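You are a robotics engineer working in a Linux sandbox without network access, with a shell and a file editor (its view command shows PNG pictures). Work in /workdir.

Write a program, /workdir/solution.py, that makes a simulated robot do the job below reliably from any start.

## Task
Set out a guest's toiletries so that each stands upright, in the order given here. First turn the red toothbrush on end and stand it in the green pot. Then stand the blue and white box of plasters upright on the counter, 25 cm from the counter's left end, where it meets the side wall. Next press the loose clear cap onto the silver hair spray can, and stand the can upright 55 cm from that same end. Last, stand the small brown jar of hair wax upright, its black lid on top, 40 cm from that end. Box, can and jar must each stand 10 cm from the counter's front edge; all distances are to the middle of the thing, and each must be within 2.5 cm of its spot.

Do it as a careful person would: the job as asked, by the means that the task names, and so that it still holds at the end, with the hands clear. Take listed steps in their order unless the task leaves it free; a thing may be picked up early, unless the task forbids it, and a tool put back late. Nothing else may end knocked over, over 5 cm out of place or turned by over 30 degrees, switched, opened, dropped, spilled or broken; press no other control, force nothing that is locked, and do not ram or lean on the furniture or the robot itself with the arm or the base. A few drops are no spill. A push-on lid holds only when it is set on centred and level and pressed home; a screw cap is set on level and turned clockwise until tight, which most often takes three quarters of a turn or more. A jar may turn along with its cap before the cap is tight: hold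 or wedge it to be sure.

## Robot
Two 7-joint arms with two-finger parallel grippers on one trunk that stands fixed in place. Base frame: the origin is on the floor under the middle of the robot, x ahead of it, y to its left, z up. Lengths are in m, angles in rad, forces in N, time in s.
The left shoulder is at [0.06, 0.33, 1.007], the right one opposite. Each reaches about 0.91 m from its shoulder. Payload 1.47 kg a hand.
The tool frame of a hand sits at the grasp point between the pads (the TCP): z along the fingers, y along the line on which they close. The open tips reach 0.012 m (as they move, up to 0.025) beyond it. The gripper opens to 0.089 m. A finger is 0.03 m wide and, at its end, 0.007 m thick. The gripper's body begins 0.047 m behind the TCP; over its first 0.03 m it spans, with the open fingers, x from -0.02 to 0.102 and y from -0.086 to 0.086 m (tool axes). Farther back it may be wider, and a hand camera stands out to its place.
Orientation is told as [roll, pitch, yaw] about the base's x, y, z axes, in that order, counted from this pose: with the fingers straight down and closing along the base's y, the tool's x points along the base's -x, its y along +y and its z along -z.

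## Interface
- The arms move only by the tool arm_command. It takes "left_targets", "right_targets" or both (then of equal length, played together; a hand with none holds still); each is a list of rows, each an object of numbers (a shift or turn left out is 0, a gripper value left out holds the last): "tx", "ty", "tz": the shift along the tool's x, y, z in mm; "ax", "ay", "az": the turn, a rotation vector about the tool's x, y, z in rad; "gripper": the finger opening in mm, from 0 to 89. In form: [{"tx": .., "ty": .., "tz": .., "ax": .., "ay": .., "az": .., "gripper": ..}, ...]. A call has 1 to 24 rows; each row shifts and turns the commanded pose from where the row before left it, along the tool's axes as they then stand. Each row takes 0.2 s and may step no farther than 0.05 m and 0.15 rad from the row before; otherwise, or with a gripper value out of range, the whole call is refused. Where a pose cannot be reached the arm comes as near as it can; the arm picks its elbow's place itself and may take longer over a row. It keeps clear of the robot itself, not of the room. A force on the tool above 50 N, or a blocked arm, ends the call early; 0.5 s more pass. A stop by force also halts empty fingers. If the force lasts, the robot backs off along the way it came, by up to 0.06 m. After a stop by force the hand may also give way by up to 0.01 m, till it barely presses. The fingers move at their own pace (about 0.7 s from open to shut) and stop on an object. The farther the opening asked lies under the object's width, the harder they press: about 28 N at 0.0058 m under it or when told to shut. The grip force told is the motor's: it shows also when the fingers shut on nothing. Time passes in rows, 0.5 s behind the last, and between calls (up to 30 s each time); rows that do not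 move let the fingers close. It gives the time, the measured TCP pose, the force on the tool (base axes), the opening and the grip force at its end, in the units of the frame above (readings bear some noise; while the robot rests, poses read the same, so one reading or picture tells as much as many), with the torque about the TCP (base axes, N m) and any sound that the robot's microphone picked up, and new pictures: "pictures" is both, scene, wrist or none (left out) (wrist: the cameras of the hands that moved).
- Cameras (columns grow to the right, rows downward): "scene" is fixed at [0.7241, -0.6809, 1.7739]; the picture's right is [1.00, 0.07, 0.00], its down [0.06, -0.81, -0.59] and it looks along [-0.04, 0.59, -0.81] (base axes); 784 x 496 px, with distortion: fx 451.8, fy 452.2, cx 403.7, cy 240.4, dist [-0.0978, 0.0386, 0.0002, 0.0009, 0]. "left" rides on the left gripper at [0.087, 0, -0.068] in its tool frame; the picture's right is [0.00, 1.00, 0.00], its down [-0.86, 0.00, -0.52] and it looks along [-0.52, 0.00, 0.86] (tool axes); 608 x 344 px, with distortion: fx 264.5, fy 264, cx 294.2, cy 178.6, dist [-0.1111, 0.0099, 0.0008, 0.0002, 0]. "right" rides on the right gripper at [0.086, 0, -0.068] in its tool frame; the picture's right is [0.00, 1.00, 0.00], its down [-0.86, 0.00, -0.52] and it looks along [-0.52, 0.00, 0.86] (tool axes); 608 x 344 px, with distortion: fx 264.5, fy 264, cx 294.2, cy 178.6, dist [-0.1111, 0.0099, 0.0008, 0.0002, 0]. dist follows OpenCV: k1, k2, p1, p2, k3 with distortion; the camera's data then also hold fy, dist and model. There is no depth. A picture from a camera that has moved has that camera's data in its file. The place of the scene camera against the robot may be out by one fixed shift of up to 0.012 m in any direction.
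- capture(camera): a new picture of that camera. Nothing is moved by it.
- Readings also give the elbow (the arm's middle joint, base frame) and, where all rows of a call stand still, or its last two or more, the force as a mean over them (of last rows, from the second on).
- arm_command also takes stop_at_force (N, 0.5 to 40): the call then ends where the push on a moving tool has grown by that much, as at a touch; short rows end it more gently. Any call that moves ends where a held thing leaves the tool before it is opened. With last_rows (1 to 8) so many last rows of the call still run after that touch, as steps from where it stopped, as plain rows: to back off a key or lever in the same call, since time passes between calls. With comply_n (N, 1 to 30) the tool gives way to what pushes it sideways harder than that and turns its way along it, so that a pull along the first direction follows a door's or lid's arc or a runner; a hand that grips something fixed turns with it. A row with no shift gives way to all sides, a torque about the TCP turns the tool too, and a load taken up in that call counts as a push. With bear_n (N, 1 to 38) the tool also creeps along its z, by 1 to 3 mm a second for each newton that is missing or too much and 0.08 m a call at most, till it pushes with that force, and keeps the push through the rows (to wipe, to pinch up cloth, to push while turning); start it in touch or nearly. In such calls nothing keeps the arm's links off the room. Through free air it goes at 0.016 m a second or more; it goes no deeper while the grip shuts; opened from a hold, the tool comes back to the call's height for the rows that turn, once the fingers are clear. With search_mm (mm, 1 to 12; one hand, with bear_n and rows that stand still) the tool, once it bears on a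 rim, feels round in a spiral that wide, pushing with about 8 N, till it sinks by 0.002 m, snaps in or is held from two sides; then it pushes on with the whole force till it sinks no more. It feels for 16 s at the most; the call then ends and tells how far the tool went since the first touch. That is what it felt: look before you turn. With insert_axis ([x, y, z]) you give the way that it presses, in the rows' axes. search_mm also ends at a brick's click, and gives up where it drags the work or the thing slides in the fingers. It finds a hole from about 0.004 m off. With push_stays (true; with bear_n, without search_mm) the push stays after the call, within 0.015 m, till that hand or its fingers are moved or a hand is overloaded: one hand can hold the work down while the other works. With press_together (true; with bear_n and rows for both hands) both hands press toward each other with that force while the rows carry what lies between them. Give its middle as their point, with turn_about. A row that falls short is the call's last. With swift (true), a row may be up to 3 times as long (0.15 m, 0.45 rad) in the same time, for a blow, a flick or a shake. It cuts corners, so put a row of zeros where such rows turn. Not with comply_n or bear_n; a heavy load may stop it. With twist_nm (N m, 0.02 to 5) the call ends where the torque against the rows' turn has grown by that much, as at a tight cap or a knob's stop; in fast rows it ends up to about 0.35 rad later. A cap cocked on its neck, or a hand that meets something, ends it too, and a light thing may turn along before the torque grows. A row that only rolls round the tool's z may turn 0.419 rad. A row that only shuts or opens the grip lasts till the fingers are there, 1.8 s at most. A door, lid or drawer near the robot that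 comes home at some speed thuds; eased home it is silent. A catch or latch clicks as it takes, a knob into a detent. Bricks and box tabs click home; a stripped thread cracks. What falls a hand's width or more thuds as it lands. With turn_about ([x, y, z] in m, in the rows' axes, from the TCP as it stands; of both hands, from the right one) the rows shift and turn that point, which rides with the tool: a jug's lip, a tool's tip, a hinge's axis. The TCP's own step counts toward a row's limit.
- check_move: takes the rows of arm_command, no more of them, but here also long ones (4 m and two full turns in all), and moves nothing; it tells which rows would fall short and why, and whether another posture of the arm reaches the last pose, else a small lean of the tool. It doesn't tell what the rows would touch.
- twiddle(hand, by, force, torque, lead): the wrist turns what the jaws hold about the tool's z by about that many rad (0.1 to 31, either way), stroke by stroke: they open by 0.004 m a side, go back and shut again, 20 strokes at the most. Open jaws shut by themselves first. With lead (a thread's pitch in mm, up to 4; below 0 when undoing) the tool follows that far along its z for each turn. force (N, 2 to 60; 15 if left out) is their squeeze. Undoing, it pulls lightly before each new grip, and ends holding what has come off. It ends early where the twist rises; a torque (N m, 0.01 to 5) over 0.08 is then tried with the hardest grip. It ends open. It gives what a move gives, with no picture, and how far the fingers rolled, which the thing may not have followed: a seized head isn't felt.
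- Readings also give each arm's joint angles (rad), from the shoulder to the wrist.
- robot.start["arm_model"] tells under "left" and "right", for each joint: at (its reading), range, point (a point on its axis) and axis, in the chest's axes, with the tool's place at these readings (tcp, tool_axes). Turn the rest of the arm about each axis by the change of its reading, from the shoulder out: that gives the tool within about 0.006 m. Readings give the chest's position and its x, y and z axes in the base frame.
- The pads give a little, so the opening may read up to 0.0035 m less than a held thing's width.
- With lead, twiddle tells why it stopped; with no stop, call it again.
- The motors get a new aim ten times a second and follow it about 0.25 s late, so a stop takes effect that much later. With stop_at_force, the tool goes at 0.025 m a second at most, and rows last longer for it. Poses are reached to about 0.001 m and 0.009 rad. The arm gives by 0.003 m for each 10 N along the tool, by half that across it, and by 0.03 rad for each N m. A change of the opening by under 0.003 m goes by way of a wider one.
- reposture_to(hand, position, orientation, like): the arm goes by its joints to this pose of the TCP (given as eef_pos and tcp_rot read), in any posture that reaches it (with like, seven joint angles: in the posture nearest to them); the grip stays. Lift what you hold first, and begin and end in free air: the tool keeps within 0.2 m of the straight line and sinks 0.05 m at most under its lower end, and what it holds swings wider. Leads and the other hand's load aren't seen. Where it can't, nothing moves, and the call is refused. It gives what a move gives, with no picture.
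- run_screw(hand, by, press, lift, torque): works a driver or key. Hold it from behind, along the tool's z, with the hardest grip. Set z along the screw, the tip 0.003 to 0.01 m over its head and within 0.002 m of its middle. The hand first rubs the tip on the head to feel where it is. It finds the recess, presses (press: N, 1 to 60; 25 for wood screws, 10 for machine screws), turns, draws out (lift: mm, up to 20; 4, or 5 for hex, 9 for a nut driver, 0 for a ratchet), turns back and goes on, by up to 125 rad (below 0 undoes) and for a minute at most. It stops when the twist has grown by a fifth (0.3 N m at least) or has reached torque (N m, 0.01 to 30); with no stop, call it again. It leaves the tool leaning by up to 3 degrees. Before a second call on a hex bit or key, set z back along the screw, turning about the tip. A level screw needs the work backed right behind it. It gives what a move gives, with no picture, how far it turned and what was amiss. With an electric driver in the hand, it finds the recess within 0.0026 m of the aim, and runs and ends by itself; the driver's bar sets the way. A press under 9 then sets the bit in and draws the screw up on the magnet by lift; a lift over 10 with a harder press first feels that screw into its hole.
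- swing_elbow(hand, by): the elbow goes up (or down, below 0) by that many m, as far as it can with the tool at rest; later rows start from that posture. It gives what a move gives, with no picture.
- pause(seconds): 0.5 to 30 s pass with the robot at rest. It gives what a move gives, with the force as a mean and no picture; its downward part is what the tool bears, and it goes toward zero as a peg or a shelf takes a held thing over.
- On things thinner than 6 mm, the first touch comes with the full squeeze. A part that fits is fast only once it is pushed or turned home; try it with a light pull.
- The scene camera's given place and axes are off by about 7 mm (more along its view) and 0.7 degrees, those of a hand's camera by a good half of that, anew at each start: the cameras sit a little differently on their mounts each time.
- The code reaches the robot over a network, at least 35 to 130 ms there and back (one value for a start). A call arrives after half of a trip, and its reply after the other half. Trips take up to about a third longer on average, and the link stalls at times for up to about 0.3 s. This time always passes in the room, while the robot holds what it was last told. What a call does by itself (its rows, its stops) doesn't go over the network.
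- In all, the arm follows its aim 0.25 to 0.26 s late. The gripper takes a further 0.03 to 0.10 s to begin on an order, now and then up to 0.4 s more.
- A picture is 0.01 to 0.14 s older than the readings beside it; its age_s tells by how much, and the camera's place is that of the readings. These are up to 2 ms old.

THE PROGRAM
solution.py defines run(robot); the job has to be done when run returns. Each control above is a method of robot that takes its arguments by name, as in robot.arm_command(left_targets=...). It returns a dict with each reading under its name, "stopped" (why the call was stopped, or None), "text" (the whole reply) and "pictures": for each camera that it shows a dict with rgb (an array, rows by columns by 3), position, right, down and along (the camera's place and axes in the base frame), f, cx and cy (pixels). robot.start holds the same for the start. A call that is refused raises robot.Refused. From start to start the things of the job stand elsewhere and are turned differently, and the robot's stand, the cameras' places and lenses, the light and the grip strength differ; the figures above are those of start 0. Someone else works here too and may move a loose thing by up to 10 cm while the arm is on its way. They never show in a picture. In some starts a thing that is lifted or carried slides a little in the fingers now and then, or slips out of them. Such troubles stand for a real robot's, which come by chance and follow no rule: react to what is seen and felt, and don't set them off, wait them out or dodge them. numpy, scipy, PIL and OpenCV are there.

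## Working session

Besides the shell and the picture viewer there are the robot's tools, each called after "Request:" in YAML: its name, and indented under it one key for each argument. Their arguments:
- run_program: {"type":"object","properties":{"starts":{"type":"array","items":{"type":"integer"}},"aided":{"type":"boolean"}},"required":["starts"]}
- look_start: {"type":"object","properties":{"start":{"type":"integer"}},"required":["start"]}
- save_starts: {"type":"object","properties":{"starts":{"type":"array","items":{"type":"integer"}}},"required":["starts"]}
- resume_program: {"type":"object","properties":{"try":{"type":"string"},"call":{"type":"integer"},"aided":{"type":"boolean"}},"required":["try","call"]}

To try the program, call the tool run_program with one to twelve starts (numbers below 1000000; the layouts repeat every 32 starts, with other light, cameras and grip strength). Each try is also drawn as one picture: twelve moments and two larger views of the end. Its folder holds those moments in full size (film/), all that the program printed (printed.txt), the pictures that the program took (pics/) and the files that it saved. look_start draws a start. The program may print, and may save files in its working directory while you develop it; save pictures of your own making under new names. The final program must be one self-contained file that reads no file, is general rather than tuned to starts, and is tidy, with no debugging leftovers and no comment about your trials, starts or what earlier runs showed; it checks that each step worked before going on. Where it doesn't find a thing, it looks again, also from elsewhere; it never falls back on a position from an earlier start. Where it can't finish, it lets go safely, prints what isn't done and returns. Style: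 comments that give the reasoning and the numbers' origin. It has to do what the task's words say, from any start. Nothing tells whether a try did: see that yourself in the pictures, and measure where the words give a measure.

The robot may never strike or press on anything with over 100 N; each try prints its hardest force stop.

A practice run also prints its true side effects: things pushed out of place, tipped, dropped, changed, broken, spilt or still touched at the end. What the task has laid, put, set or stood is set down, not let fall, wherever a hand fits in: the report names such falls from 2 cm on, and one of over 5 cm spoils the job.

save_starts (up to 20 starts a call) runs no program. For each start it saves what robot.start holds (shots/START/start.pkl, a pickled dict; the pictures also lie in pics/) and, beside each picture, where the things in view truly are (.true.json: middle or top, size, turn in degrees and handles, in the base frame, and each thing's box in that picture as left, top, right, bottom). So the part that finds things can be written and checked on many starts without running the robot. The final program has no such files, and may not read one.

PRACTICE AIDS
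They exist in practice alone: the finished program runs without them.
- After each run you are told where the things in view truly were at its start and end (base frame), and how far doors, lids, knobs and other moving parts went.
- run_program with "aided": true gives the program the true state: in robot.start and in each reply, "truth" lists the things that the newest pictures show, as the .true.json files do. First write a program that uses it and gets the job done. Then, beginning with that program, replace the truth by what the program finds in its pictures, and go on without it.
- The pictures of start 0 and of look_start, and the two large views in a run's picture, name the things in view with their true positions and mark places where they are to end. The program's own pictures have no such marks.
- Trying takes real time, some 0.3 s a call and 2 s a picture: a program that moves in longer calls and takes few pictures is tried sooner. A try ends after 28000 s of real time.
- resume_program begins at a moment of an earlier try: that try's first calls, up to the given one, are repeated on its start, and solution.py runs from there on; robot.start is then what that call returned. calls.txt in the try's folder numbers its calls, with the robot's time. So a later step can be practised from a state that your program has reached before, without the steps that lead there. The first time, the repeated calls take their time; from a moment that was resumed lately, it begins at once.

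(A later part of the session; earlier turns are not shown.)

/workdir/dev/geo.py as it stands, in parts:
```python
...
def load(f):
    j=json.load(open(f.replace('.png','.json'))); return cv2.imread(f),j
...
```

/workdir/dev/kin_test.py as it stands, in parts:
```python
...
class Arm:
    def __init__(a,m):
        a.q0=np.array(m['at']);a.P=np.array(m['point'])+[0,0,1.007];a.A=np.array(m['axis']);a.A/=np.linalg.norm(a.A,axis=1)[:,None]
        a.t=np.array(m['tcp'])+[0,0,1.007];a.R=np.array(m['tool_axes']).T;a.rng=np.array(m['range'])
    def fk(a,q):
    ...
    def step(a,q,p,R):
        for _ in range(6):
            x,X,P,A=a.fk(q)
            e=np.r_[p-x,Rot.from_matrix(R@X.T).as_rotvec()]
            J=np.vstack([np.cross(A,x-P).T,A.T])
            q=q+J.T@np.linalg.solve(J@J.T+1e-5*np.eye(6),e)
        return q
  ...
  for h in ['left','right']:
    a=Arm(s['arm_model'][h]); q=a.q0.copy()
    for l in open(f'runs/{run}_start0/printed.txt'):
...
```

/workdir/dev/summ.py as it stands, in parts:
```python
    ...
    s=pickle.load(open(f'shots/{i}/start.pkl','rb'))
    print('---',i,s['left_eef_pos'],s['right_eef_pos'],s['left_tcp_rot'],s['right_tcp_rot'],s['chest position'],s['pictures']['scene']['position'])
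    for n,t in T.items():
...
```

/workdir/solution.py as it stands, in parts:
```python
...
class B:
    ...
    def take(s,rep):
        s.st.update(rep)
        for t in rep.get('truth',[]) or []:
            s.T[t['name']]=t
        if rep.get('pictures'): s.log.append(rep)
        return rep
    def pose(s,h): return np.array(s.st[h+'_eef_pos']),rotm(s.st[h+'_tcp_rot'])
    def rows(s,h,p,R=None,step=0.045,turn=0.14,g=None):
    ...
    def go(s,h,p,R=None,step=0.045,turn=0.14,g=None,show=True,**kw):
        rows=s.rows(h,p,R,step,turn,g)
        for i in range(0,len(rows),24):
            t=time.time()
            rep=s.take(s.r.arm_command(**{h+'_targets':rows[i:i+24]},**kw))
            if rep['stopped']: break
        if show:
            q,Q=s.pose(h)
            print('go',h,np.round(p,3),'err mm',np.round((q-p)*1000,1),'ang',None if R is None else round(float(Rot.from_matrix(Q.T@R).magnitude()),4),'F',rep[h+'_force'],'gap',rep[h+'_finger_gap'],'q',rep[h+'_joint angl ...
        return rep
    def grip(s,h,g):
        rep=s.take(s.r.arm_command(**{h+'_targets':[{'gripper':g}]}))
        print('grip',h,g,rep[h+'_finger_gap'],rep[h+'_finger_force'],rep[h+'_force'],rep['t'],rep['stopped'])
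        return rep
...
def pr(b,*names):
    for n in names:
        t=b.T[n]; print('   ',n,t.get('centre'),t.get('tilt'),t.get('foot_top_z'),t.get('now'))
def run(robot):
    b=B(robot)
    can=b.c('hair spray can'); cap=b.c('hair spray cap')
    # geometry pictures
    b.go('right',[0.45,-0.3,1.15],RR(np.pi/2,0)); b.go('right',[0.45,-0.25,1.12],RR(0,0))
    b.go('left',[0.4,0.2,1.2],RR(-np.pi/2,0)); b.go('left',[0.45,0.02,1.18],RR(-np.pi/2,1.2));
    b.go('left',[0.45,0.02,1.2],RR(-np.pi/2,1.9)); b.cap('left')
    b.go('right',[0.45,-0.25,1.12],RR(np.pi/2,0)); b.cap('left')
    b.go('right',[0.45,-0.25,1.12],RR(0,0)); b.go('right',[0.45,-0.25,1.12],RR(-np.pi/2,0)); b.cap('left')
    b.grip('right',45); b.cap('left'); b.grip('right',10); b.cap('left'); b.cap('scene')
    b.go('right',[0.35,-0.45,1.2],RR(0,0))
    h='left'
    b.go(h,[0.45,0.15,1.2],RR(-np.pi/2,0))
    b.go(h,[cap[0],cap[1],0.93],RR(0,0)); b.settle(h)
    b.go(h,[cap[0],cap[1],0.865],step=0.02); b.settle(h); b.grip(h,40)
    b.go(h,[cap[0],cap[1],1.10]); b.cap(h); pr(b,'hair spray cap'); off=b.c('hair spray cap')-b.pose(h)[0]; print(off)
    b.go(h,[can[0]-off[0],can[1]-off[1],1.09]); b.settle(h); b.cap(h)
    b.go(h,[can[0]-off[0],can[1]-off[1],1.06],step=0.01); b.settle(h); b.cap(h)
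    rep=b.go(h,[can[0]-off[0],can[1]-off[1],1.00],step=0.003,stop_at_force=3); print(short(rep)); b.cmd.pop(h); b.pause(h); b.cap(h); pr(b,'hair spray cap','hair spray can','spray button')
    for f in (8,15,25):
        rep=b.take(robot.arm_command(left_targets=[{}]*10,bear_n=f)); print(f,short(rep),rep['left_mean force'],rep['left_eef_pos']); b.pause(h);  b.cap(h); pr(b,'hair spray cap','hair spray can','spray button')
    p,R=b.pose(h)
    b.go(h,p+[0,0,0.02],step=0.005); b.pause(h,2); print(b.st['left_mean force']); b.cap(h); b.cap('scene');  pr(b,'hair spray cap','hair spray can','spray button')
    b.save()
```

View /workdir/dev/m1.png

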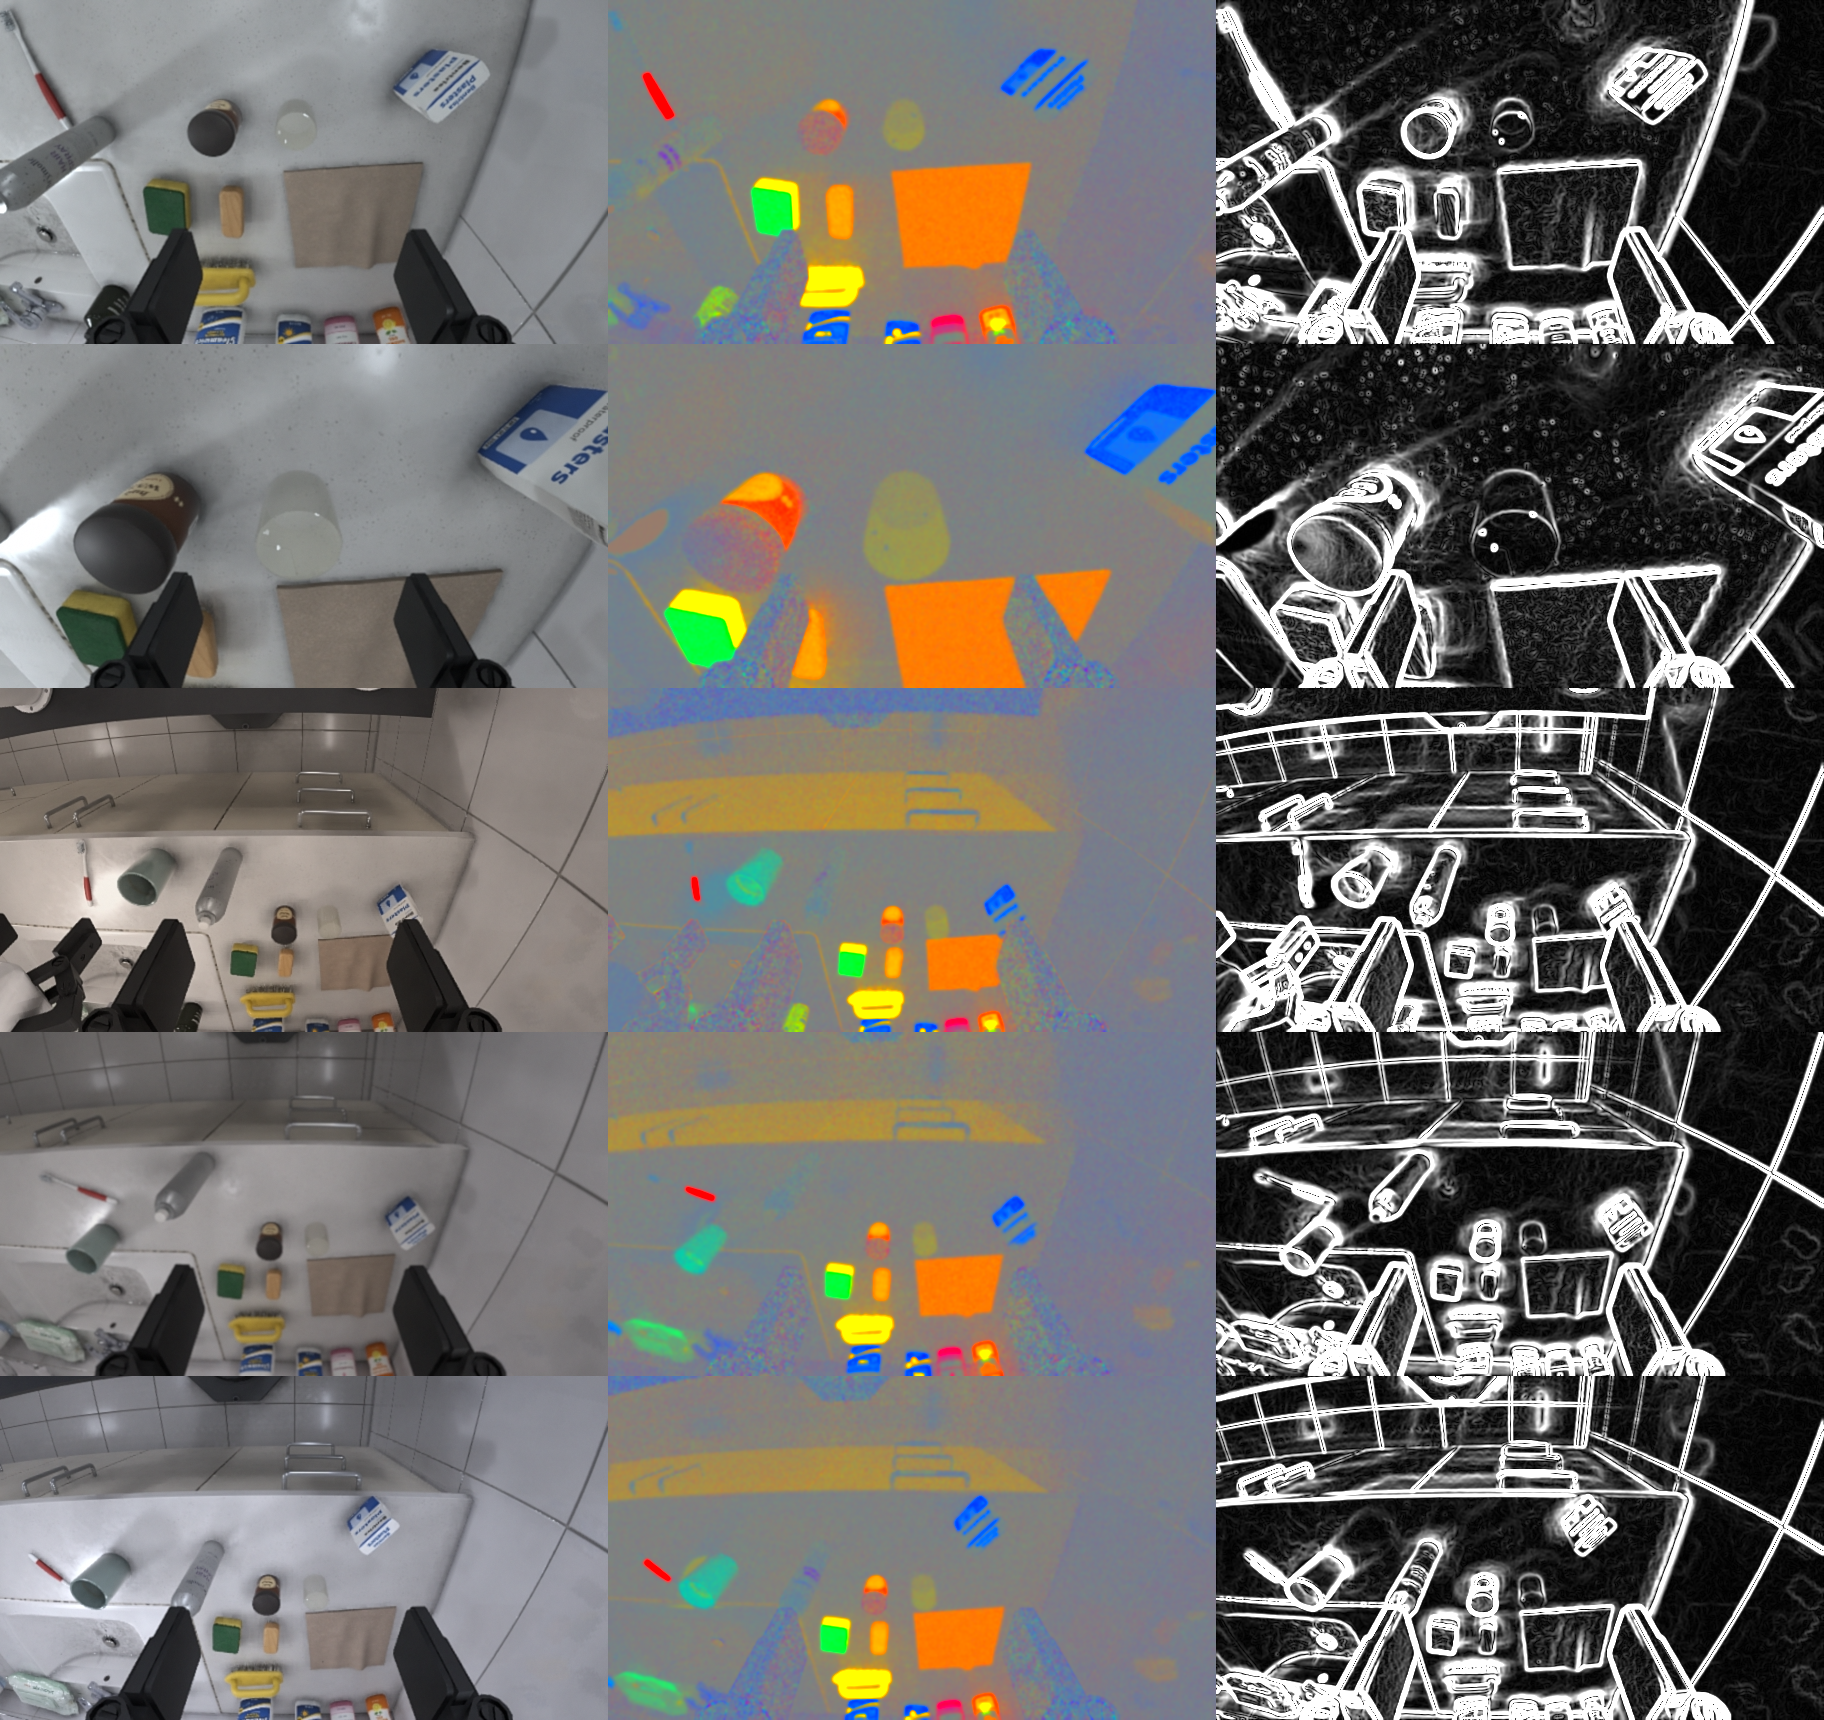

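```bash
mkdir -p /workdir/dev/parts; cd /workdir/dev/parts
cat > 10_geometry.py <<'E'
"""Set out a guest's toiletries: toothbrush, box of plasters, hair spray, hair wax."""
from dataclasses import dataclass, replace
from itertools import product

import cv2
import numpy as np
from scipy.spatial.transform import Rotation

# ---------------------------------------------------------------------------
# The job and the things (metres, radians, newtons; base frame)
# ---------------------------------------------------------------------------

FROM_EDGE = 0.10                                       # from the task
FROM_WALL = {"box": 0.25, "can": 0.55, "jar": 0.40}    # from the task
COUNTER_Z = 0.816                                      # height of the counter top
UP = np.array([0.0, 0.0, 1.0])

# Half sizes along each thing's own axes; its z points up when it stands as it should.
HALF = {
    "brush": (0.007, 0.007, 0.095),
    "pot": (0.039, 0.039, 0.050),
    "box": (0.036, 0.013, 0.0525),
    "can": (0.023, 0.023, 0.1025),      # with the spray button
    "capped": (0.026, 0.026, 0.1055),   # the can with its cap on
    "cap": (0.026, 0.026, 0.030),
    "jar": (0.028, 0.028, 0.036),       # with the lid
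}
POT_FLOOR = 0.006     # thickness of the pot's bottom
CAP_SEAT = 0.151      # height of the cap's rim over the can's foot once it is home


def unit(v):
    return v / np.maximum(np.linalg.norm(v, axis=-1, keepdims=True), 1e-12)


def wrap(angle):
    return (angle + np.pi) % (2 * np.pi) - np.pi


def turn(axis, angle):
    """Rotation matrices about the x (0), y (1) or z (2) axis, for any shape of angle."""
    angle = np.asarray(angle, float)
    i, j = (axis + 1) % 3, (axis + 2) % 3
    out = np.zeros(angle.shape + (3, 3))
    out[..., axis, axis] = 1
    out[..., i, i] = out[..., j, j] = np.cos(angle)
    out[..., j, i] = np.sin(angle)
    out[..., i, j] = -np.sin(angle)
    return out


def apply(rot, v):
    return (rot @ np.asarray(v, float)[..., None])[..., 0]


def transposed(rot):
    return np.swapaxes(rot, -1, -2)


# A hand's pose is [x, y, z, heading, tilt, roll]. With the fingers straight down, the
# heading is the side on which the camera rides. A tilt swings the fingers toward the
# heading and leaves the closing line level; a roll leans the hand along that line.
X, Y, Z, HEADING, TILT, ROLL = range(6)


def tool_axes(pose):
    pose = np.asarray(pose, float)
    return (turn(2, pose[..., HEADING]) @ turn(0, pose[..., ROLL]) @ turn(1, -pose[..., TILT])
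            @ np.diag([1.0, -1.0, -1.0]))


def pose_from(position, axes, heading_near):
    """The inverse of tool_axes; of the equal headings, the one nearest to heading_near."""
    heading, roll, pitch = Rotation.from_matrix(axes @ np.diag([1.0, -1.0, -1.0])).as_euler("ZXY")
    return np.r_[position, heading_near + wrap(heading - heading_near), -pitch, roll]


def raised(pose, by):
    return pose + np.multiply.outer(by, [0, 0, 1, 0, 0, 0])


@dataclass
class Thing:
    """A thing's middle and axes: in the base frame or, while it is held, in the tool's."""
    name: str
    centre: np.ndarray
    axes: np.ndarray

    @property
    def half(self):
        return np.array(HALF[self.name])

    @property
    def up(self):
        return self.axes[:, 2]

    @property
    def upright(self):
        return self.up[2] > 0.95

    def moved(self, position, axes):
        return replace(self, centre=position + axes @ self.centre, axes=axes @ self.axes)

    def seen_from(self, position, axes):
        return replace(self, centre=axes.T @ (self.centre - position), axes=axes.T @ self.axes)

    def depth(self):
        """How far the lowest point lies under the middle."""
        down = np.abs(self.axes[2])
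        if self.name == "box":
            return down @ self.half
        return np.hypot(down[0], down[1]) * self.half[0] + down[2] * self.half[2]

    def distance(self, points):
        """Signed distance of points from the thing, taken as a block or a cylinder."""
        local = np.abs((points - self.centre) @ self.axes)
        if self.name == "box":
            return block_distance(local - self.half)
        radial = np.hypot(local[..., 0], local[..., 1])
        return block_distance(np.stack([radial, local[..., 2]], -1) - self.half[1:])

    def balls(self):
        """Balls (x, y, z, radius) that fill the thing, for the clearance while it is carried."""
        a, radius, c = self.half
        along = np.linspace(-1, 1, int(c / 0.015) + 2) * (c - radius)
        across = np.linspace(-1, 1, 4) * (a - radius) if self.name == "box" else [0.0]
        balls = [(x, 0, z, radius) for x in across for z in along]
        if self.name == "box":
            balls += [(x * a, y * radius, z * c, 0) for x, y, z in product((-1, 1), repeat=3)]
        else:
            balls += [(radius * np.cos(k), radius * np.sin(k), z, 0)
                      for k in np.arange(6) * np.pi / 3 for z in (-c, c)]
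        balls = np.array(balls)
        return np.c_[self.centre + balls[:, :3] @ self.axes.T, balls[:, 3]]


def block_distance(excess):
    """Signed distance from a block, given how far a point exceeds its half sizes."""
    return np.linalg.norm(np.maximum(excess, 0), axis=-1) + np.minimum(excess.max(-1), 0)


def standing(name, xy, yaw=0.0):
    return Thing(name, np.r_[xy[0], xy[1], COUNTER_Z + HALF[name][2]], turn(2, yaw))


@dataclass
class Counter:
    """The front left corner of the counter top and the way its depth runs."""
    corner: np.ndarray
    yaw: float

    def place(self, from_edge, from_wall):
        return self.corner + turn(2, self.yaw)[:2, :2] @ [from_edge, -from_wall]

    def measure(self, points):
        """Distances of points from the front edge and from the side wall."""
        local = (points[..., :2] - self.corner) @ turn(2, self.yaw)[:2, :2]
        return local[..., 0], -local[..., 1]

    def top_distance(self, points):
        """Distance from the top; the margin of 0.03 in front takes in the cupboard handles."""
        from_edge, _ = self.measure(points)
        return block_distance(np.stack([-0.03 - from_edge, points[..., 2] - COUNTER_Z], -1))

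    def room_distance(self, points):
        """Distance from the side wall and from the rows of other things at the back."""
        from_edge, from_wall = self.measure(points)
        height = points[..., 2] - COUNTER_Z
        nearest = from_wall
        # Begins at (from the edge), height: sponge and nail brush; scrubbing brush;
        # bottles, soap and tap; the back wall.
        for begins, top in ((0.315, 0.04), (0.46, 0.10), (0.52, 0.32), (0.62, 2.0)):
            nearest = np.minimum(nearest, block_distance(np.stack([begins - from_edge, height - top], -1)))
        return nearest


E
cat > 20_arm.py <<'E'
# ---------------------------------------------------------------------------
# The arms: a model to plan with, and the means to move
# ---------------------------------------------------------------------------

OPEN = 0.089
FINGER_HALF_WIDTH = 0.015
FINGER_BALLS = 16       # the first so many balls of hand_balls are the fingers


def tip_reach(gap):
    """How far the tips reach beyond the TCP; they move on an arc as the fingers shut."""
    return np.interp(gap, [0.0, 0.04, 0.065, OPEN], [0.0245, 0.024, 0.020, 0.012])


def hand_balls(gap):
    """Balls (x, y, z, radius) in the tool frame that cover the hand, measured on the gripper."""
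    tip, inner = tip_reach(gap), gap / 2
    knuckle_y, knuckle_z = 0.054 + 0.36 * gap, -0.056 - (0.024 - tip)
    balls = [(x, s * (inner + r), tip - back, r) for s in (-1, 1) for x in (-0.009, 0.009)
             for back, r in ((0.004, 0.005), (0.017, 0.0075), (0.030, 0.0075), (0.043, 0.0075))]
    for s in (-1, 1):
        balls += [(0, s * (knuckle_y - 0.009), knuckle_z, 0.011),
                  (0, s * (knuckle_y + inner) / 2, (knuckle_z + tip - 0.045) / 2, 0.011),
                  (-0.010, s * 0.040, -0.060, 0.014), (0.018, s * 0.040, -0.060, 0.014),
                  (0.004, s * 0.024, -0.076, 0.029), (0, s * 0.018, -0.108, 0.035),
                  (0, s * 0.016, -0.136, 0.038)]
    balls += [(0, 0, z, 0.044) for z in (-0.17, -0.21, -0.25)]
    balls += [(0.093, 0, -0.080, 0.022), (0.060, 0, -0.108, 0.012)]   # the camera and its strut
    balls += [(-0.038, 0, -0.100, 0.027)]                             # the block opposite it
    return np.array(balls)


class Arm:
    """Kinematics from robot.start["arm_model"], for many postures at once."""

    # The links as balls: between which joints, how far along, radius (with the motor housings).
    LINKS = ((3, 3, 0.0, 0.105), (3, 5, 0.3, 0.075), (3, 5, 0.55, 0.065), (3, 5, 0.8, 0.065),
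             (5, 5, 0.0, 0.080), (5, 6, 0.4, 0.055))

    def __init__(self, model, chest_position, chest_axes):
        chest = np.array(chest_axes).T
        self.zero = np.array(model["at"])
        self.limits = np.array(model["range"])
        self.points = np.array(model["point"] + [model["tcp"]]) @ chest.T + chest_position
        self.axes = unit(np.array(model["axis"]) @ chest.T)
        self.tool = chest @ np.array(model["tool_axes"]).T
        self.skew = np.array([np.cross(np.eye(3), axis) for axis in self.axes])

    def forward(self, joints):
        """Joint points followed by the TCP, joint axes, and the tool's axes."""
        rot = np.broadcast_to(np.eye(3), (len(joints), 3, 3))
        points, axes = [np.broadcast_to(self.points[0], (len(joints), 3))], []
        for i, skew in enumerate(self.skew):
            angle = (joints[:, i] - self.zero[i])[:, None, None]
            axes.append(rot @ self.axes[i])
            rot = rot @ (np.eye(3) + np.sin(angle) * skew + (1 - np.cos(angle)) * (skew @ skew))
            points.append(points[-1] + rot @ (self.points[i + 1] - self.points[i]))
        return np.stack(points, 1), np.stack(axes, 1), rot @ self.tool

    def link_balls(self, points):
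        centres = [points[..., a, :] * (1 - u) + points[..., b, :] * u for a, b, u, _ in self.LINKS]
        return np.stack(centres, -2), np.array([link[3] for link in self.LINKS])

    def follow(self, joints, paths):
        """Postures along paths of poses. The robot takes the least joint motion at each step,
        and so does this. Returns postures, joint points and the miss at each step."""
        joints = np.broadcast_to(joints, (len(paths), 7))
        postures, all_points, misses = [], [], []
        points, axes, rot = self.forward(joints)
        for poses in np.swapaxes(paths, 0, 1):
            wanted = tool_axes(poses)
            for last in (False, False, True):
                off = wanted @ transposed(rot)
                error = np.c_[poses[:, :3] - points[:, 7],
                              (off - transposed(off))[:, [2, 0, 1], [1, 2, 0]] / 2]
                if last:
                    break
                jac = np.concatenate([np.cross(axes, points[:, 7:] - points[:, :7]), axes], 2)
                gram = transposed(jac) @ jac + 1e-5 * np.eye(6)
                joints = joints + np.clip((jac @ np.linalg.solve(gram, error[..., None]))[..., 0], -0.5, 0.5)
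                points, axes, rot = self.forward(joints)
            postures.append(joints)
            all_points.append(points)
            misses.append(np.linalg.norm(error * [1, 1, 1, 0.2, 0.2, 0.2], axis=1))
        return np.stack(postures, 1), np.stack(all_points, 1), np.stack(misses, 1)


def subdivide(routes, step, angle):
    """Poses along routes (..., waypoints, 6), in steps no longer than step and angle."""
    pieces = [routes[..., :1, :]]
    for k in range(routes.shape[-2] - 1):
        begin, leg = routes[..., k:k + 1, :], routes[..., k + 1:k + 2, :] - routes[..., k:k + 1, :]
        # The three angles' axes are at right angles or nearly so.
        count = max(np.linalg.norm(leg[..., :3], axis=-1).max() / step,
                    np.linalg.norm(leg[..., 3:], axis=-1).max() / angle)
        count = int(np.ceil(count - 1e-6))
        pieces.append(begin + leg * (np.arange(1, count + 1) / max(count, 1))[:, None])
    return np.concatenate(pieces, -2)


class Hand:
    """One arm of the robot, moved through poses."""

    def __init__(self, robot, side, readings):
        self.robot, self.side, self.readings = robot, side, readings
        self.arm = Arm(robot.start["arm_model"][side], readings["chest position"], readings["chest axes"])
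        self.shoulder = self.arm.points[0]
        self.pose = pose_from(*self.measured(), np.pi)   # the commanded pose, which rows build on
        self.held = None
        self.sounds = ""

    def read(self, what):
        return np.array(self.readings[f"{self.side}_{what}"])

    def measured(self):
        """Position and axes of the tool as read."""
        axes = Rotation.from_euler("xyz", self.read("tcp_rot")).as_matrix() @ np.diag([-1.0, 1.0, -1.0])
        return self.read("eef_pos"), axes

    @property
    def joints(self):
        return self.read("joint angles")

    @property
    def gap(self):
        return float(self.read("finger_gap"))

    def take(self, reply):
        self.readings.update(reply)
        self.sounds += " ".join(line for line in reply["text"].splitlines() if line.startswith("heard"))
        return reply

    def command(self, rows, **options):
        return self.take(self.robot.arm_command(**{f"{self.side}_targets": rows}, **options))

    def move(self, route, step=0.04, angle=0.13, **options):
        """Go through the route's poses. Returns why the robot stopped early, or None."""
        route = np.vstack([self.pose, route])
        path = subdivide(route, step, angle)
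        if len(path) == 1:
            return None
        # The arm comes to rest the nearer to its aim the shorter the last rows are.
        if np.linalg.norm(path[-1, :3] - path[-2, :3]) > 0.004:
            path = np.vstack([path[:-1], path[-2] + np.outer([0.6, 0.87, 0.97, 1], path[-1] - path[-2])])
        axes = tool_axes(path)
        shifts = apply(transposed(axes[:-1]), np.diff(path[:, :3], axis=0)) * 1000
        turns = Rotation.from_matrix(transposed(axes[:-1]) @ axes[1:]).as_rotvec()
        rows = [dict(zip(("tx", "ty", "tz", "ax", "ay", "az"), row)) for row in np.c_[shifts, turns].tolist()]
        for first in range(0, len(rows), 24):
            stopped = self.command(rows[first:first + 24], **options)["stopped"]
            self.pose = path[min(first + 24, len(rows))]
            position, axes = self.measured()
            astray = (np.linalg.norm(position - self.pose[:3]) > 0.012
                      or Rotation.from_matrix(axes.T @ tool_axes(self.pose)).magnitude() > 0.06)
            if stopped or astray:
                # The commanded pose is then as far along as the tool got.
                nearest = path[np.argmin(np.linalg.norm(path[:, :3] - position, axis=1))]
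                kept_axes = np.allclose(route[:, 3:], route[0, 3:]) and stopped
                self.pose = (np.r_[position, nearest[3:]] if kept_axes
                             else pose_from(position, axes, nearest[HEADING]))
                return stopped or "the arm fell short"
        return None

    def feel(self, pose, force, step=0.004):
        """Go slowly toward a pose until the tool meets something. True if it did."""
        stopped = self.move([pose], step, stop_at_force=force)
        return stopped is not None and "force" in stopped

    def grip(self, gap):
        self.command([{"gripper": float(np.clip(gap, 0, OPEN)) * 1000}])

    def mean_force(self, seconds=1.0):
        return np.array(self.take(self.robot.pause(seconds=seconds))[f"{self.side}_mean force"])


E
cat > 30_plan.py <<'E'
# ---------------------------------------------------------------------------
# Planning: many candidate routes are costed at once and the cheapest is taken
# ---------------------------------------------------------------------------

LEAST_CLEARANCE = 0.004     # twice what the calibrated cameras err by
EASY_CLEARANCE = 0.035      # more room than this earns nothing
LIFT = 0.015                # a thing rides this high over the counter, so a slip does little harm
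HOVER = 0.03                # the tips wait this high over a thing for the last look
HEADINGS = np.radians(np.arange(-180, 180, 15))


class Scene:
    """What a hand has to keep clear of. Its fingers may come close to the things in near."""

    def __init__(self, counter, things, other, near=()):
        self.counter, self.things, self.near = counter, list(things), near
        position, axes = other.measured()
        links, radii = other.arm.link_balls(other.arm.forward(other.joints[None])[0][0])
        self.other = (np.vstack([links, position - 0.06 * axes[:, 2], position - 0.17 * axes[:, 2]]),
                      np.r_[radii, 0.12, 0.08])

    def hand_clearance(self, poses, gap):
        balls = hand_balls(gap)
        points = poses[..., None, :3] + balls[:, :3] @ transposed(tool_axes(poses))
        room = self.counter.room_distance(points)
        body = points[..., FINGER_BALLS:, :]
        # The fingers' height over the counter is set by the grasp itself.
        close = self.counter.top_distance(body)
        for thing in self.things:
            if thing.name in self.near:
                close = np.minimum(close, thing.distance(body) + 0.01)
            else:
                room = np.minimum(room, thing.distance(points))
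        return np.minimum((room - balls[:, 3]).min(-1), (close - balls[FINGER_BALLS:, 3]).min(-1))

    def load_clearance(self, poses, held):
        """The held thing's distance from other things, and its height over the counter."""
        balls = held.balls()
        points = poses[..., None, :3] + balls[:, :3] @ transposed(tool_axes(poses))
        room = self.counter.room_distance(points)
        for thing in self.things:
            room = np.minimum(room, thing.distance(points))
        return (room - balls[:, 3]).min(-1), (points[..., 2] - balls[:, 3]).min(-1) - COUNTER_Z

    def arm_clearance(self, arm, joint_points):
        points, radii = arm.link_balls(joint_points)
        room = np.minimum(self.counter.room_distance(points), self.counter.top_distance(points))
        for thing in self.things:
            room = np.minimum(room, thing.distance(points))
        points = np.concatenate([points, joint_points[..., 6:, :]], -2)
        apart = np.linalg.norm(points[..., None, :] - self.other[0], axis=-1) - self.other[1]
        return np.minimum((room - radii).min(-1), (apart.min(-1) - np.r_[radii, 0.08, 0.08]).min(-1))


def tightness(clearance, begins_tight=True):
    """Cost of the clearances along paths. A path that begins too tight may not get tighter."""
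    least = np.minimum(LEAST_CLEARANCE, clearance[..., :1] - 0.002) if begins_tight else LEAST_CLEARANCE
    lack = np.clip(1 - clearance / EASY_CLEARANCE, 0, None) ** 2
    return np.where((clearance < least).any(-1), np.inf, 3 * lack.max(-1) + 3 * lack.mean(-1))


def shape_cost(scene, routes, gap, held=None):
    """Cost of routes for the hand and its load alone: room, length and, if laden, height."""
    paths = subdivide(routes, 0.025, 0.25)
    legs = np.diff(routes, axis=1)
    cost = np.linalg.norm(legs[..., :3], axis=-1).sum(1) + 0.1 * np.abs(legs[..., 3:]).sum((1, 2))
    cost += tightness(scene.hand_clearance(paths, gap))
    if held is not None:
        room, height = scene.load_clearance(paths, held)
        from_edge, _ = scene.counter.measure(paths[..., :3] + tool_axes(paths) @ held.centre)
        too_low = height < np.minimum(0.006, np.minimum(height[:, :1], height[:, -1:]) - 0.002)
        cost += tightness(room) + 6 * height.mean(1) + 30 * np.clip(0.06 - from_edge, 0, None).mean(1)
        cost[too_low.any(1)] = np.inf
    return cost


def arm_cost(scene, arm, joints, routes):
    """Cost of routes for the arm: reach, joint limits and room. Also the postures at their ends."""
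    postures, points, misses = arm.follow(joints, subdivide(routes, 0.04, 0.2))
    # The robot swings its elbow about once a joint nears its end, so 0.12 rad are kept in hand.
    spare = np.minimum(postures - arm.limits[:, 0], arm.limits[:, 1] - postures)
    spare[..., 3] = np.minimum(spare[..., 3], postures[..., 3] - 0.43)   # joint 4 is stretched out at 0.4
    spare = spare.min(-1)
    jumps = np.abs(np.diff(postures, axis=1, prepend=postures[:, :1])).max((1, 2))
    cost = tightness(scene.arm_clearance(arm, points)) + 3 * np.clip(0.5 - spare[:, -1], 0, None) + jumps
    bad = (misses.max(1) > 0.004) | (jumps > 0.6) | (spare < np.minimum(0.12, spare[:, :1] - 0.02)).any(1)
    return np.where(bad, np.inf, cost), postures[:, -1]


def rank_routes(scene, hand, joints, routes, cost, gap, held=None, tails=None):
    """Feasible routes as (cost, index, end posture), cheapest first. The arm must also
    manage the tails, which are further waypoints where the load meets its support."""
    order = np.argsort(cost)
    order = order[np.isfinite(cost[order])]
    ranked = []
    for first in range(0, len(order), 200):
        batch = order[first:first + 200]
        total = cost[batch] + shape_cost(scene, routes[batch], gap, held)
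        batch, total = batch[np.isfinite(total)], total[np.isfinite(total)]
        if len(batch):
            whole = routes[batch] if tails is None else np.concatenate([routes[batch], tails[batch]], 1)
            extra, ends = arm_cost(scene, hand.arm, joints, whole)
            ranked += [entry for entry in zip(total + extra, batch, ends) if np.isfinite(entry[0])]
        # Costs only add up, so candidates that are dear from the outset cannot win any more.
        if ranked and (first >= 600 or cost[order[first:first + 201][-1]] > min(r[0] for r in ranked) - 1.0):
            break
    return sorted(ranked, key=lambda entry: entry[0])


def unwound(hand, joints, pose, goals):
    """The goals with their headings turned by whole turns to keep joint 7 within its range."""
    def bearing(p):
        return np.arctan2(p[..., Y] - hand.shoulder[1], p[..., X] - hand.shoulder[0])
    # Joint 7 reads about the heading counted from the arm's bearing; the arms are mirror images.
    now = joints[6] * (1 if hand.side == "left" else -1)
    now += wrap(pose[HEADING] - bearing(pose) - now)
    goals = goals.copy()
    goals[:, HEADING] = (pose[HEADING] + wrap(goals[:, HEADING] - bearing(goals)) - now
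                         + bearing(goals) - bearing(pose))
    return goals


def arches(pose, goals, heights):
    """Routes from a pose to each goal that rise to a height, cross over and sink.
    Returns them with the index of each one's goal."""
    routes, index = [], []
    for height in heights:
        rise, cross = np.tile(pose, (len(goals), 1)), goals.copy()
        rise[:, Z] = np.maximum(pose[Z], height)
        cross[:, Z] = np.maximum(goals[:, Z], height)
        routes.append(np.stack([np.tile(pose, (len(goals), 1)), rise, cross, goals], 1))
        index.append(np.arange(len(goals)))
    return np.concatenate(routes), np.concatenate(index)


def plan_travel(scene, hand, goals, cost, gap, tails=None):
    """Ways for an empty hand to any of the goals: (cost, goal's index, route, end posture)."""
    wound = unwound(hand, hand.joints, hand.pose, goals)
    # Straight; over the low things; over the can and the standing brush; high.
    routes, index = arches(hand.pose, wound, COUNTER_Z + np.array([0, 0.16, 0.255, 0.32]))
    if tails is not None:
        tails = (tails + (wound - goals)[:, None])[index]
    ranked = rank_routes(scene, hand, hand.joints, routes, cost[index], gap, tails=tails)
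    return [(total, index[i], routes[i], end) for total, i, end in ranked]


def plan_carry(scene, hand, joints, pose, held, gap, ends, cost, rise, near=()):
    """The best way to carry a held thing to rise above any of the end poses, or None.
    Returns (cost, route, end pose). On the way down the fingers may come close to near."""
    ends = unwound(hand, joints, pose, ends)
    descent = subdivide(np.stack([raised(ends, rise), ends], 1), 0.02, 1)
    scene.near, kept = near, scene.near
    cost = cost + tightness(scene.hand_clearance(descent, min(gap + 0.025, OPEN)), begins_tight=False)
    scene.near = kept
    best = np.argsort(cost)[:24]
    best = best[np.isfinite(cost[best])]
    if not len(best):
        return None
    ends, cost = ends[best], cost[best]
    goals = raised(ends, rise)
    lifted = raised(pose, max(0.0, LIFT - scene.load_clearance(pose, held)[1]))
    routes, index = [], []
    way = goals[:, :2] - pose[:2]
    sideways = unit(way) @ [[0, 1], [-1, 0]]
    # The middle waypoint lies part of the way along, perhaps to one side; the thing gets
    # there at the height of the lift or higher, and with none or all of its turning done.
    for along, aside, extra in product((0.0, 0.5), (0, -0.06, 0.06, -0.13, 0.13), (0, 0.04, 0.08, 0.13, 0.23)):
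        for climb_first, turned in ((True, 0.5), (False, 0.0), (False, 1.0)):
            if climb_first and not extra or along == 0 and aside == 0 and not climb_first and not turned:
                continue
            first = np.tile(raised(lifted, extra * climb_first), (len(goals), 1))
            middle = lifted + turned * (goals - lifted)
            middle[:, :2] = pose[:2] + along * way + aside * sideways
            middle[:, Z] = lifted[Z] + extra
            last = goals.copy()
            last[:, Z] = np.maximum(goals[:, Z], middle[:, Z])
            routes.append(np.stack([np.tile(pose, (len(goals), 1)), first, middle, last, goals], 1))
            index.append(np.c_[np.arange(len(goals)), np.full(len(goals), 6 * abs(aside) + 6 * extra)])
    routes, (index, detour) = np.concatenate(routes), np.concatenate(index).T
    index = index.astype(int)
    ranked = rank_routes(scene, hand, joints, routes, cost[index] + detour, gap, held, ends[index, None])
    if not ranked:
        return None
    total, i, _ = ranked[0]
    return total, routes[i], ends[index[i]]


def holding_poses(held, centre, up_lean=0.0, headings=HEADINGS):
    """Poses, one for each heading, that hold a thing upright with its middle at centre."""
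    # At tilt t the vertical is (sin t, 0, -cos t) in the tool frame.
    poses = np.zeros((len(headings), 6))
    poses[:, HEADING] = headings
    poses[:, TILT] = np.arctan2(held.up[0], -held.up[2]) + up_lean
    poses[:, :3] = centre - tool_axes(poses) @ held.centre
    return poses


@dataclass
class Grasp:
    pose: np.ndarray
    width: float      # of the thing between the pads
    held: Thing       # the thing in the tool frame once the fingers are shut
    cost: float


def lowest_tip(tilt, gap):
    """How far the lowest corner of the fingers lies under the TCP."""
    return tip_reach(gap) * np.cos(tilt) + FINGER_HALF_WIDTH * np.abs(np.sin(tilt))


def grasps_of(thing):
    """Ways to take hold of a thing, standing or lying."""
    found = []

    def add(point, heading, tilt, width, cost, roll=0.0, gripped=thing):
        pose = np.r_[point, heading, tilt, roll]
        # The tips stay 2 mm off the counter.
        pose[Z] = max(pose[Z], COUNTER_Z + 0.002 + lowest_tip(tilt, width))
        found.append(Grasp(pose, width, gripped.seen_from(pose[:3], tool_axes(pose)), cost))

    top = thing.centre + thing.depth() * UP
    if abs(thing.up[2]) < 0.7:
        # Lying: the fingers lean toward its foot, so they still point down once it stands.
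        along = np.arctan2(thing.up[1], thing.up[0])
        width = 2 * thing.half[0 if abs(thing.axes[2, 0]) < 0.7 else 1]
        # The brush is held by the neck, which stays above the pot's rim.
        offset = {"brush": 0.038, "box": 0.02, "can": 0.0, "capped": 0.0}.get(thing.name, 0.005)
        point = thing.centre + offset * thing.up
        for lean in np.radians([0, 10, 20, 30, 40, 50]):
            for heading, tilt in ((along, -lean), (along + np.pi, lean)):
                back = -tool_axes([0, 0, 0, heading, tilt, 0])[:, 2]
                if thing.name == "brush":
                    add(point + 0.02 * back, heading, tilt, 0.006, 6 * (lean - 0.26) ** 2)
                else:
                    add(point + 0.005 * back, heading, tilt, width, 2 * (lean - 0.6) ** 2)
    elif thing.name == "box":
        # Across its thickness. Beside the wall the hand can shift along the box, lean along it,
        # or roll, which tips the box over its lower edge a little as the fingers shut.
        level = thing.axes[:, 0] * [1, 1, 0]
        for flip, tilt, shift, roll in product((0, np.pi), np.radians(np.arange(-40, 41, 10)),
                                               (0, -0.011, 0.011, -0.022, 0.022), np.radians([0, -9, 9])):
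            heading = np.arctan2(level[1], level[0]) + flip
            lean = turn(2, heading) @ turn(0, roll) @ turn(2, -heading)
            hinge = np.r_[thing.centre[:2], COUNTER_Z] - np.sign(roll) * thing.half[1] * turn(2, heading)[:, 1]
            tipped = thing.moved(hinge - lean @ hinge, lean)
            point = hinge + lean @ (top - 0.010 * UP + shift * unit(level) - hinge)
            add(point, heading, tilt, 2 * thing.half[1],
                1.2 * abs(tilt) + 30 * abs(shift) + 8 * abs(roll), roll, tipped)
    else:
        # Round things from any side; the bare can only by its body, well under the button.
        under_top = {"can": 0.085, "jar": 0.012}.get(thing.name, 0.014)
        tilts = [60, 75, 90] if thing.name == "can" else [0, 12, 24, 36, 48]
        for heading, tilt in product(HEADINGS, np.radians(tilts)):
            add(top - under_top * UP, heading, tilt, 2 * thing.half[0], 1.5 * tilt)
    return found


E
cat > 50_job_aided.py <<'E'
import time, pickle, os
NAMES={'brush':'toothbrush','pot':'toothbrush pot','box':'box of plasters','can':'hair spray can','cap':'hair spray cap','jar':'hair wax tin'}
class Spy:
    def __init__(s,robot):
        s._r=robot; s.start=robot.start; s.Refused=robot.Refused; s.T={}; s.log=[]; s.state=dict(robot.start); s.note=''; s.n=0; s._take(robot.start)
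    def _take(s,rep):
        s.state.update({k:v for k,v in rep.items() if k not in('pictures','truth','arm_model')})
        for t in rep.get('truth') or []:
            if 'centre' not in t and t['name']=='toothbrush pot': t=dict(t,centre=[t['top'][0],t['top'][1],0.866])
            o=s.T.get(t['name'])
            if o and 'centre' in t and t['name'] in NAMES.values() and np.linalg.norm(np.subtract(o['centre'],t['centre']))>0.004:
                d=[np.linalg.norm(np.subtract(s.state[h+'_eef_pos'],t['centre'])) for h in('left','right')]
                hf=[s.state[h+'_finger_force']>5 for h in('left','right')]
                if not any(a<0.13 and b for a,b in zip(d,hf)): print(f"  !! call {s.n} t={s.state['t']} {t['name']} moved {o['centre']} -> {t['centre']} tilt {t.get('tilt')} yaw {o.get('yaw')}->{t.get('yaw')} hands {np.round(d,2)}")
            s.T[t['name']]=t
        for c,p in (rep.get('pictures') or {}).items():
            p=dict(p); p['png']=cv2.imencode('.png',p.pop('rgb'))[1]
            s.log.append(dict(cam=c,pic=p,state=dict(s.state),truth=dict(s.T),fresh=[t['name'] for t in rep.get('truth') or []],note=s.note))
        if rep.get('stopped') and 'as much as was asked' not in rep['stopped']: print(f'  !! call {s.n} stop:',rep['stopped'])
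        for l in rep['text'].splitlines():
            if l.startswith('heard'): print(f'  call {s.n}',l)
    def __getattr__(s,n):
        f=getattr(s._r,n)
        def g(**k):
            rep=f(**k); s.n+=1; s._take(rep); return rep
        return g
    def thing(s,name):
        t=s.T[NAMES[name]]; c=np.array(t['centre']); yaw=np.radians(t['yaw'])
        if name=='brush': return Thing(name,np.r_[c[:2],COUNTER_Z+0.005],turn(2,yaw)@turn(1,np.pi/2))
        return standing(name,c,yaw)
    def show(s,name,hand=None):
        t=s.T[NAMES[name]]; rel=''
        if hand: p,R=hand.measured(); rel=np.round(R.T@(np.array(t['centre'])-p)*1000),hand.gap,float(hand.read('finger_force'))
        print('   ',s.note,name,t['centre'],'tilt',t.get('tilt'),'yaw',t.get('yaw'),t.get('foot_top_z'),rel)

class Job:
    def __init__(self,robot):
        self.robot=robot; self.readings=dict(robot.start)
        self.hands={s:Hand(robot,s,self.readings) for s in('left','right')}
        c=robot.T['short counter']['top']; self.counter=Counter(np.array([c[0]-0.385,c[1]+0.31]),0.0)
        self.things={}
    def refresh(self):
        for n in NAMES:
            if NAMES[n] in self.robot.T and n not in self.done: self.things[n]=self.robot.thing(n)
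    def snap(self,hand,note):
        self.robot.note=note; self.robot.capture(camera=hand.side)
    def scene(self,hand,without=(),near=()):
        other=self.hands['left' if hand.side=='right' else 'right']
        return Scene(self.counter,[t for n,t in self.things.items() if n not in without],other,near)
    def goto(self,hand,goals):
        goals=np.atleast_2d(np.array(goals,float))
        w=plan_travel(self.scene(hand),hand,goals,np.zeros(len(goals)),hand.gap)
        if not w: print('no way',hand.side,goals); return
        hand.move(w[0][2][1:])
    def park(self,hand):
        self.goto(hand,[0.30,0.30 if hand.side=='left' else -0.48,1.2,0,0,0])
    def pick(self,hand,name,ends):
        for attempt in range(3):
            self.refresh(); thing=self.things[name]; t0=time.time()
            scene=self.scene(hand,near=(name,)); grasps=grasps_of(thing)
            gap=min(grasps[0].width+0.03,OPEN)
            poses=np.array([g.pose for g in grasps]); cost=np.array([g.cost for g in grasps])
            rise=np.maximum(0.05,thing.centre[2]+thing.depth()+HOVER+lowest_tip(poses[:,TILT],gap)-poses[:,Z])
            hovers=raised(poses,rise)
            cost=cost+tightness(scene.hand_clearance(subdivide(np.stack([hovers,poses],1),0.02,1),gap),False)
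            ways=plan_travel(self.scene(hand),hand,hovers,cost,gap,poses[:,None])
            best=None; seen=set()
            for total,i,route,end in ways:
                key=(round(grasps[i].pose[TILT],2),round(grasps[i].pose[ROLL],2),round(grasps[i].pose[HEADING]/1.0))
                if key in seen: continue
                seen.add(key); g=grasps[i]; pose=raised(route[-1],-rise[i])
                c=plan_carry(self.scene(hand,without=(name,)),hand,end,pose,g.held,g.width,*ends(g.held))
                if c and (best is None or total+c[0]<best[0]): best=(total+c[0],g,route,pose,c)
                if best and len(seen)>=4 or len(seen)>20: break
            if best is None: print('NO PLAN',name,len(ways),np.isfinite(cost).sum()); raise RuntimeError
            tot,g,route,pose,c=best
            print(name,'grasp',np.round(pose,2),'end',np.round(c[2],2),'cost',round(tot,1),round(c[0],1),'clear',round(float(scene.hand_clearance(pose,gap)),3),'plan s',round(time.time()-t0,1))
            if getattr(self,'dry',False): hand.grip(gap); hand.move(route[1:]); hand.move([pose]); break
            hand.grip(gap); hand.move(route[1:]); self.snap(hand,'hover '+name); self.refresh()
            if np.linalg.norm(self.things[name].centre-thing.centre)>0.003: continue
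            if hand.feel(pose,4,0.01): print('  touched on the way down',hand.pose-pose)
            self.snap(hand,'around '+name); self.refresh()
            if np.linalg.norm(self.things[name].centre-thing.centre)>0.003: hand.move([route[-1]]); continue
            break
        hand.grip(0); self.robot.show(name,hand); hand.held=g.held; self.things.pop(name); self.done.add(name)
        return g
    def carry(self,hand,name,g,ends):
        ends=ends(hand.held)
        c=plan_carry(self.scene(hand),hand,hand.joints,hand.pose,hand.held,g.width,*ends)
        if c is None: print('NO CARRY',name); raise RuntimeError
        _,route,end=c
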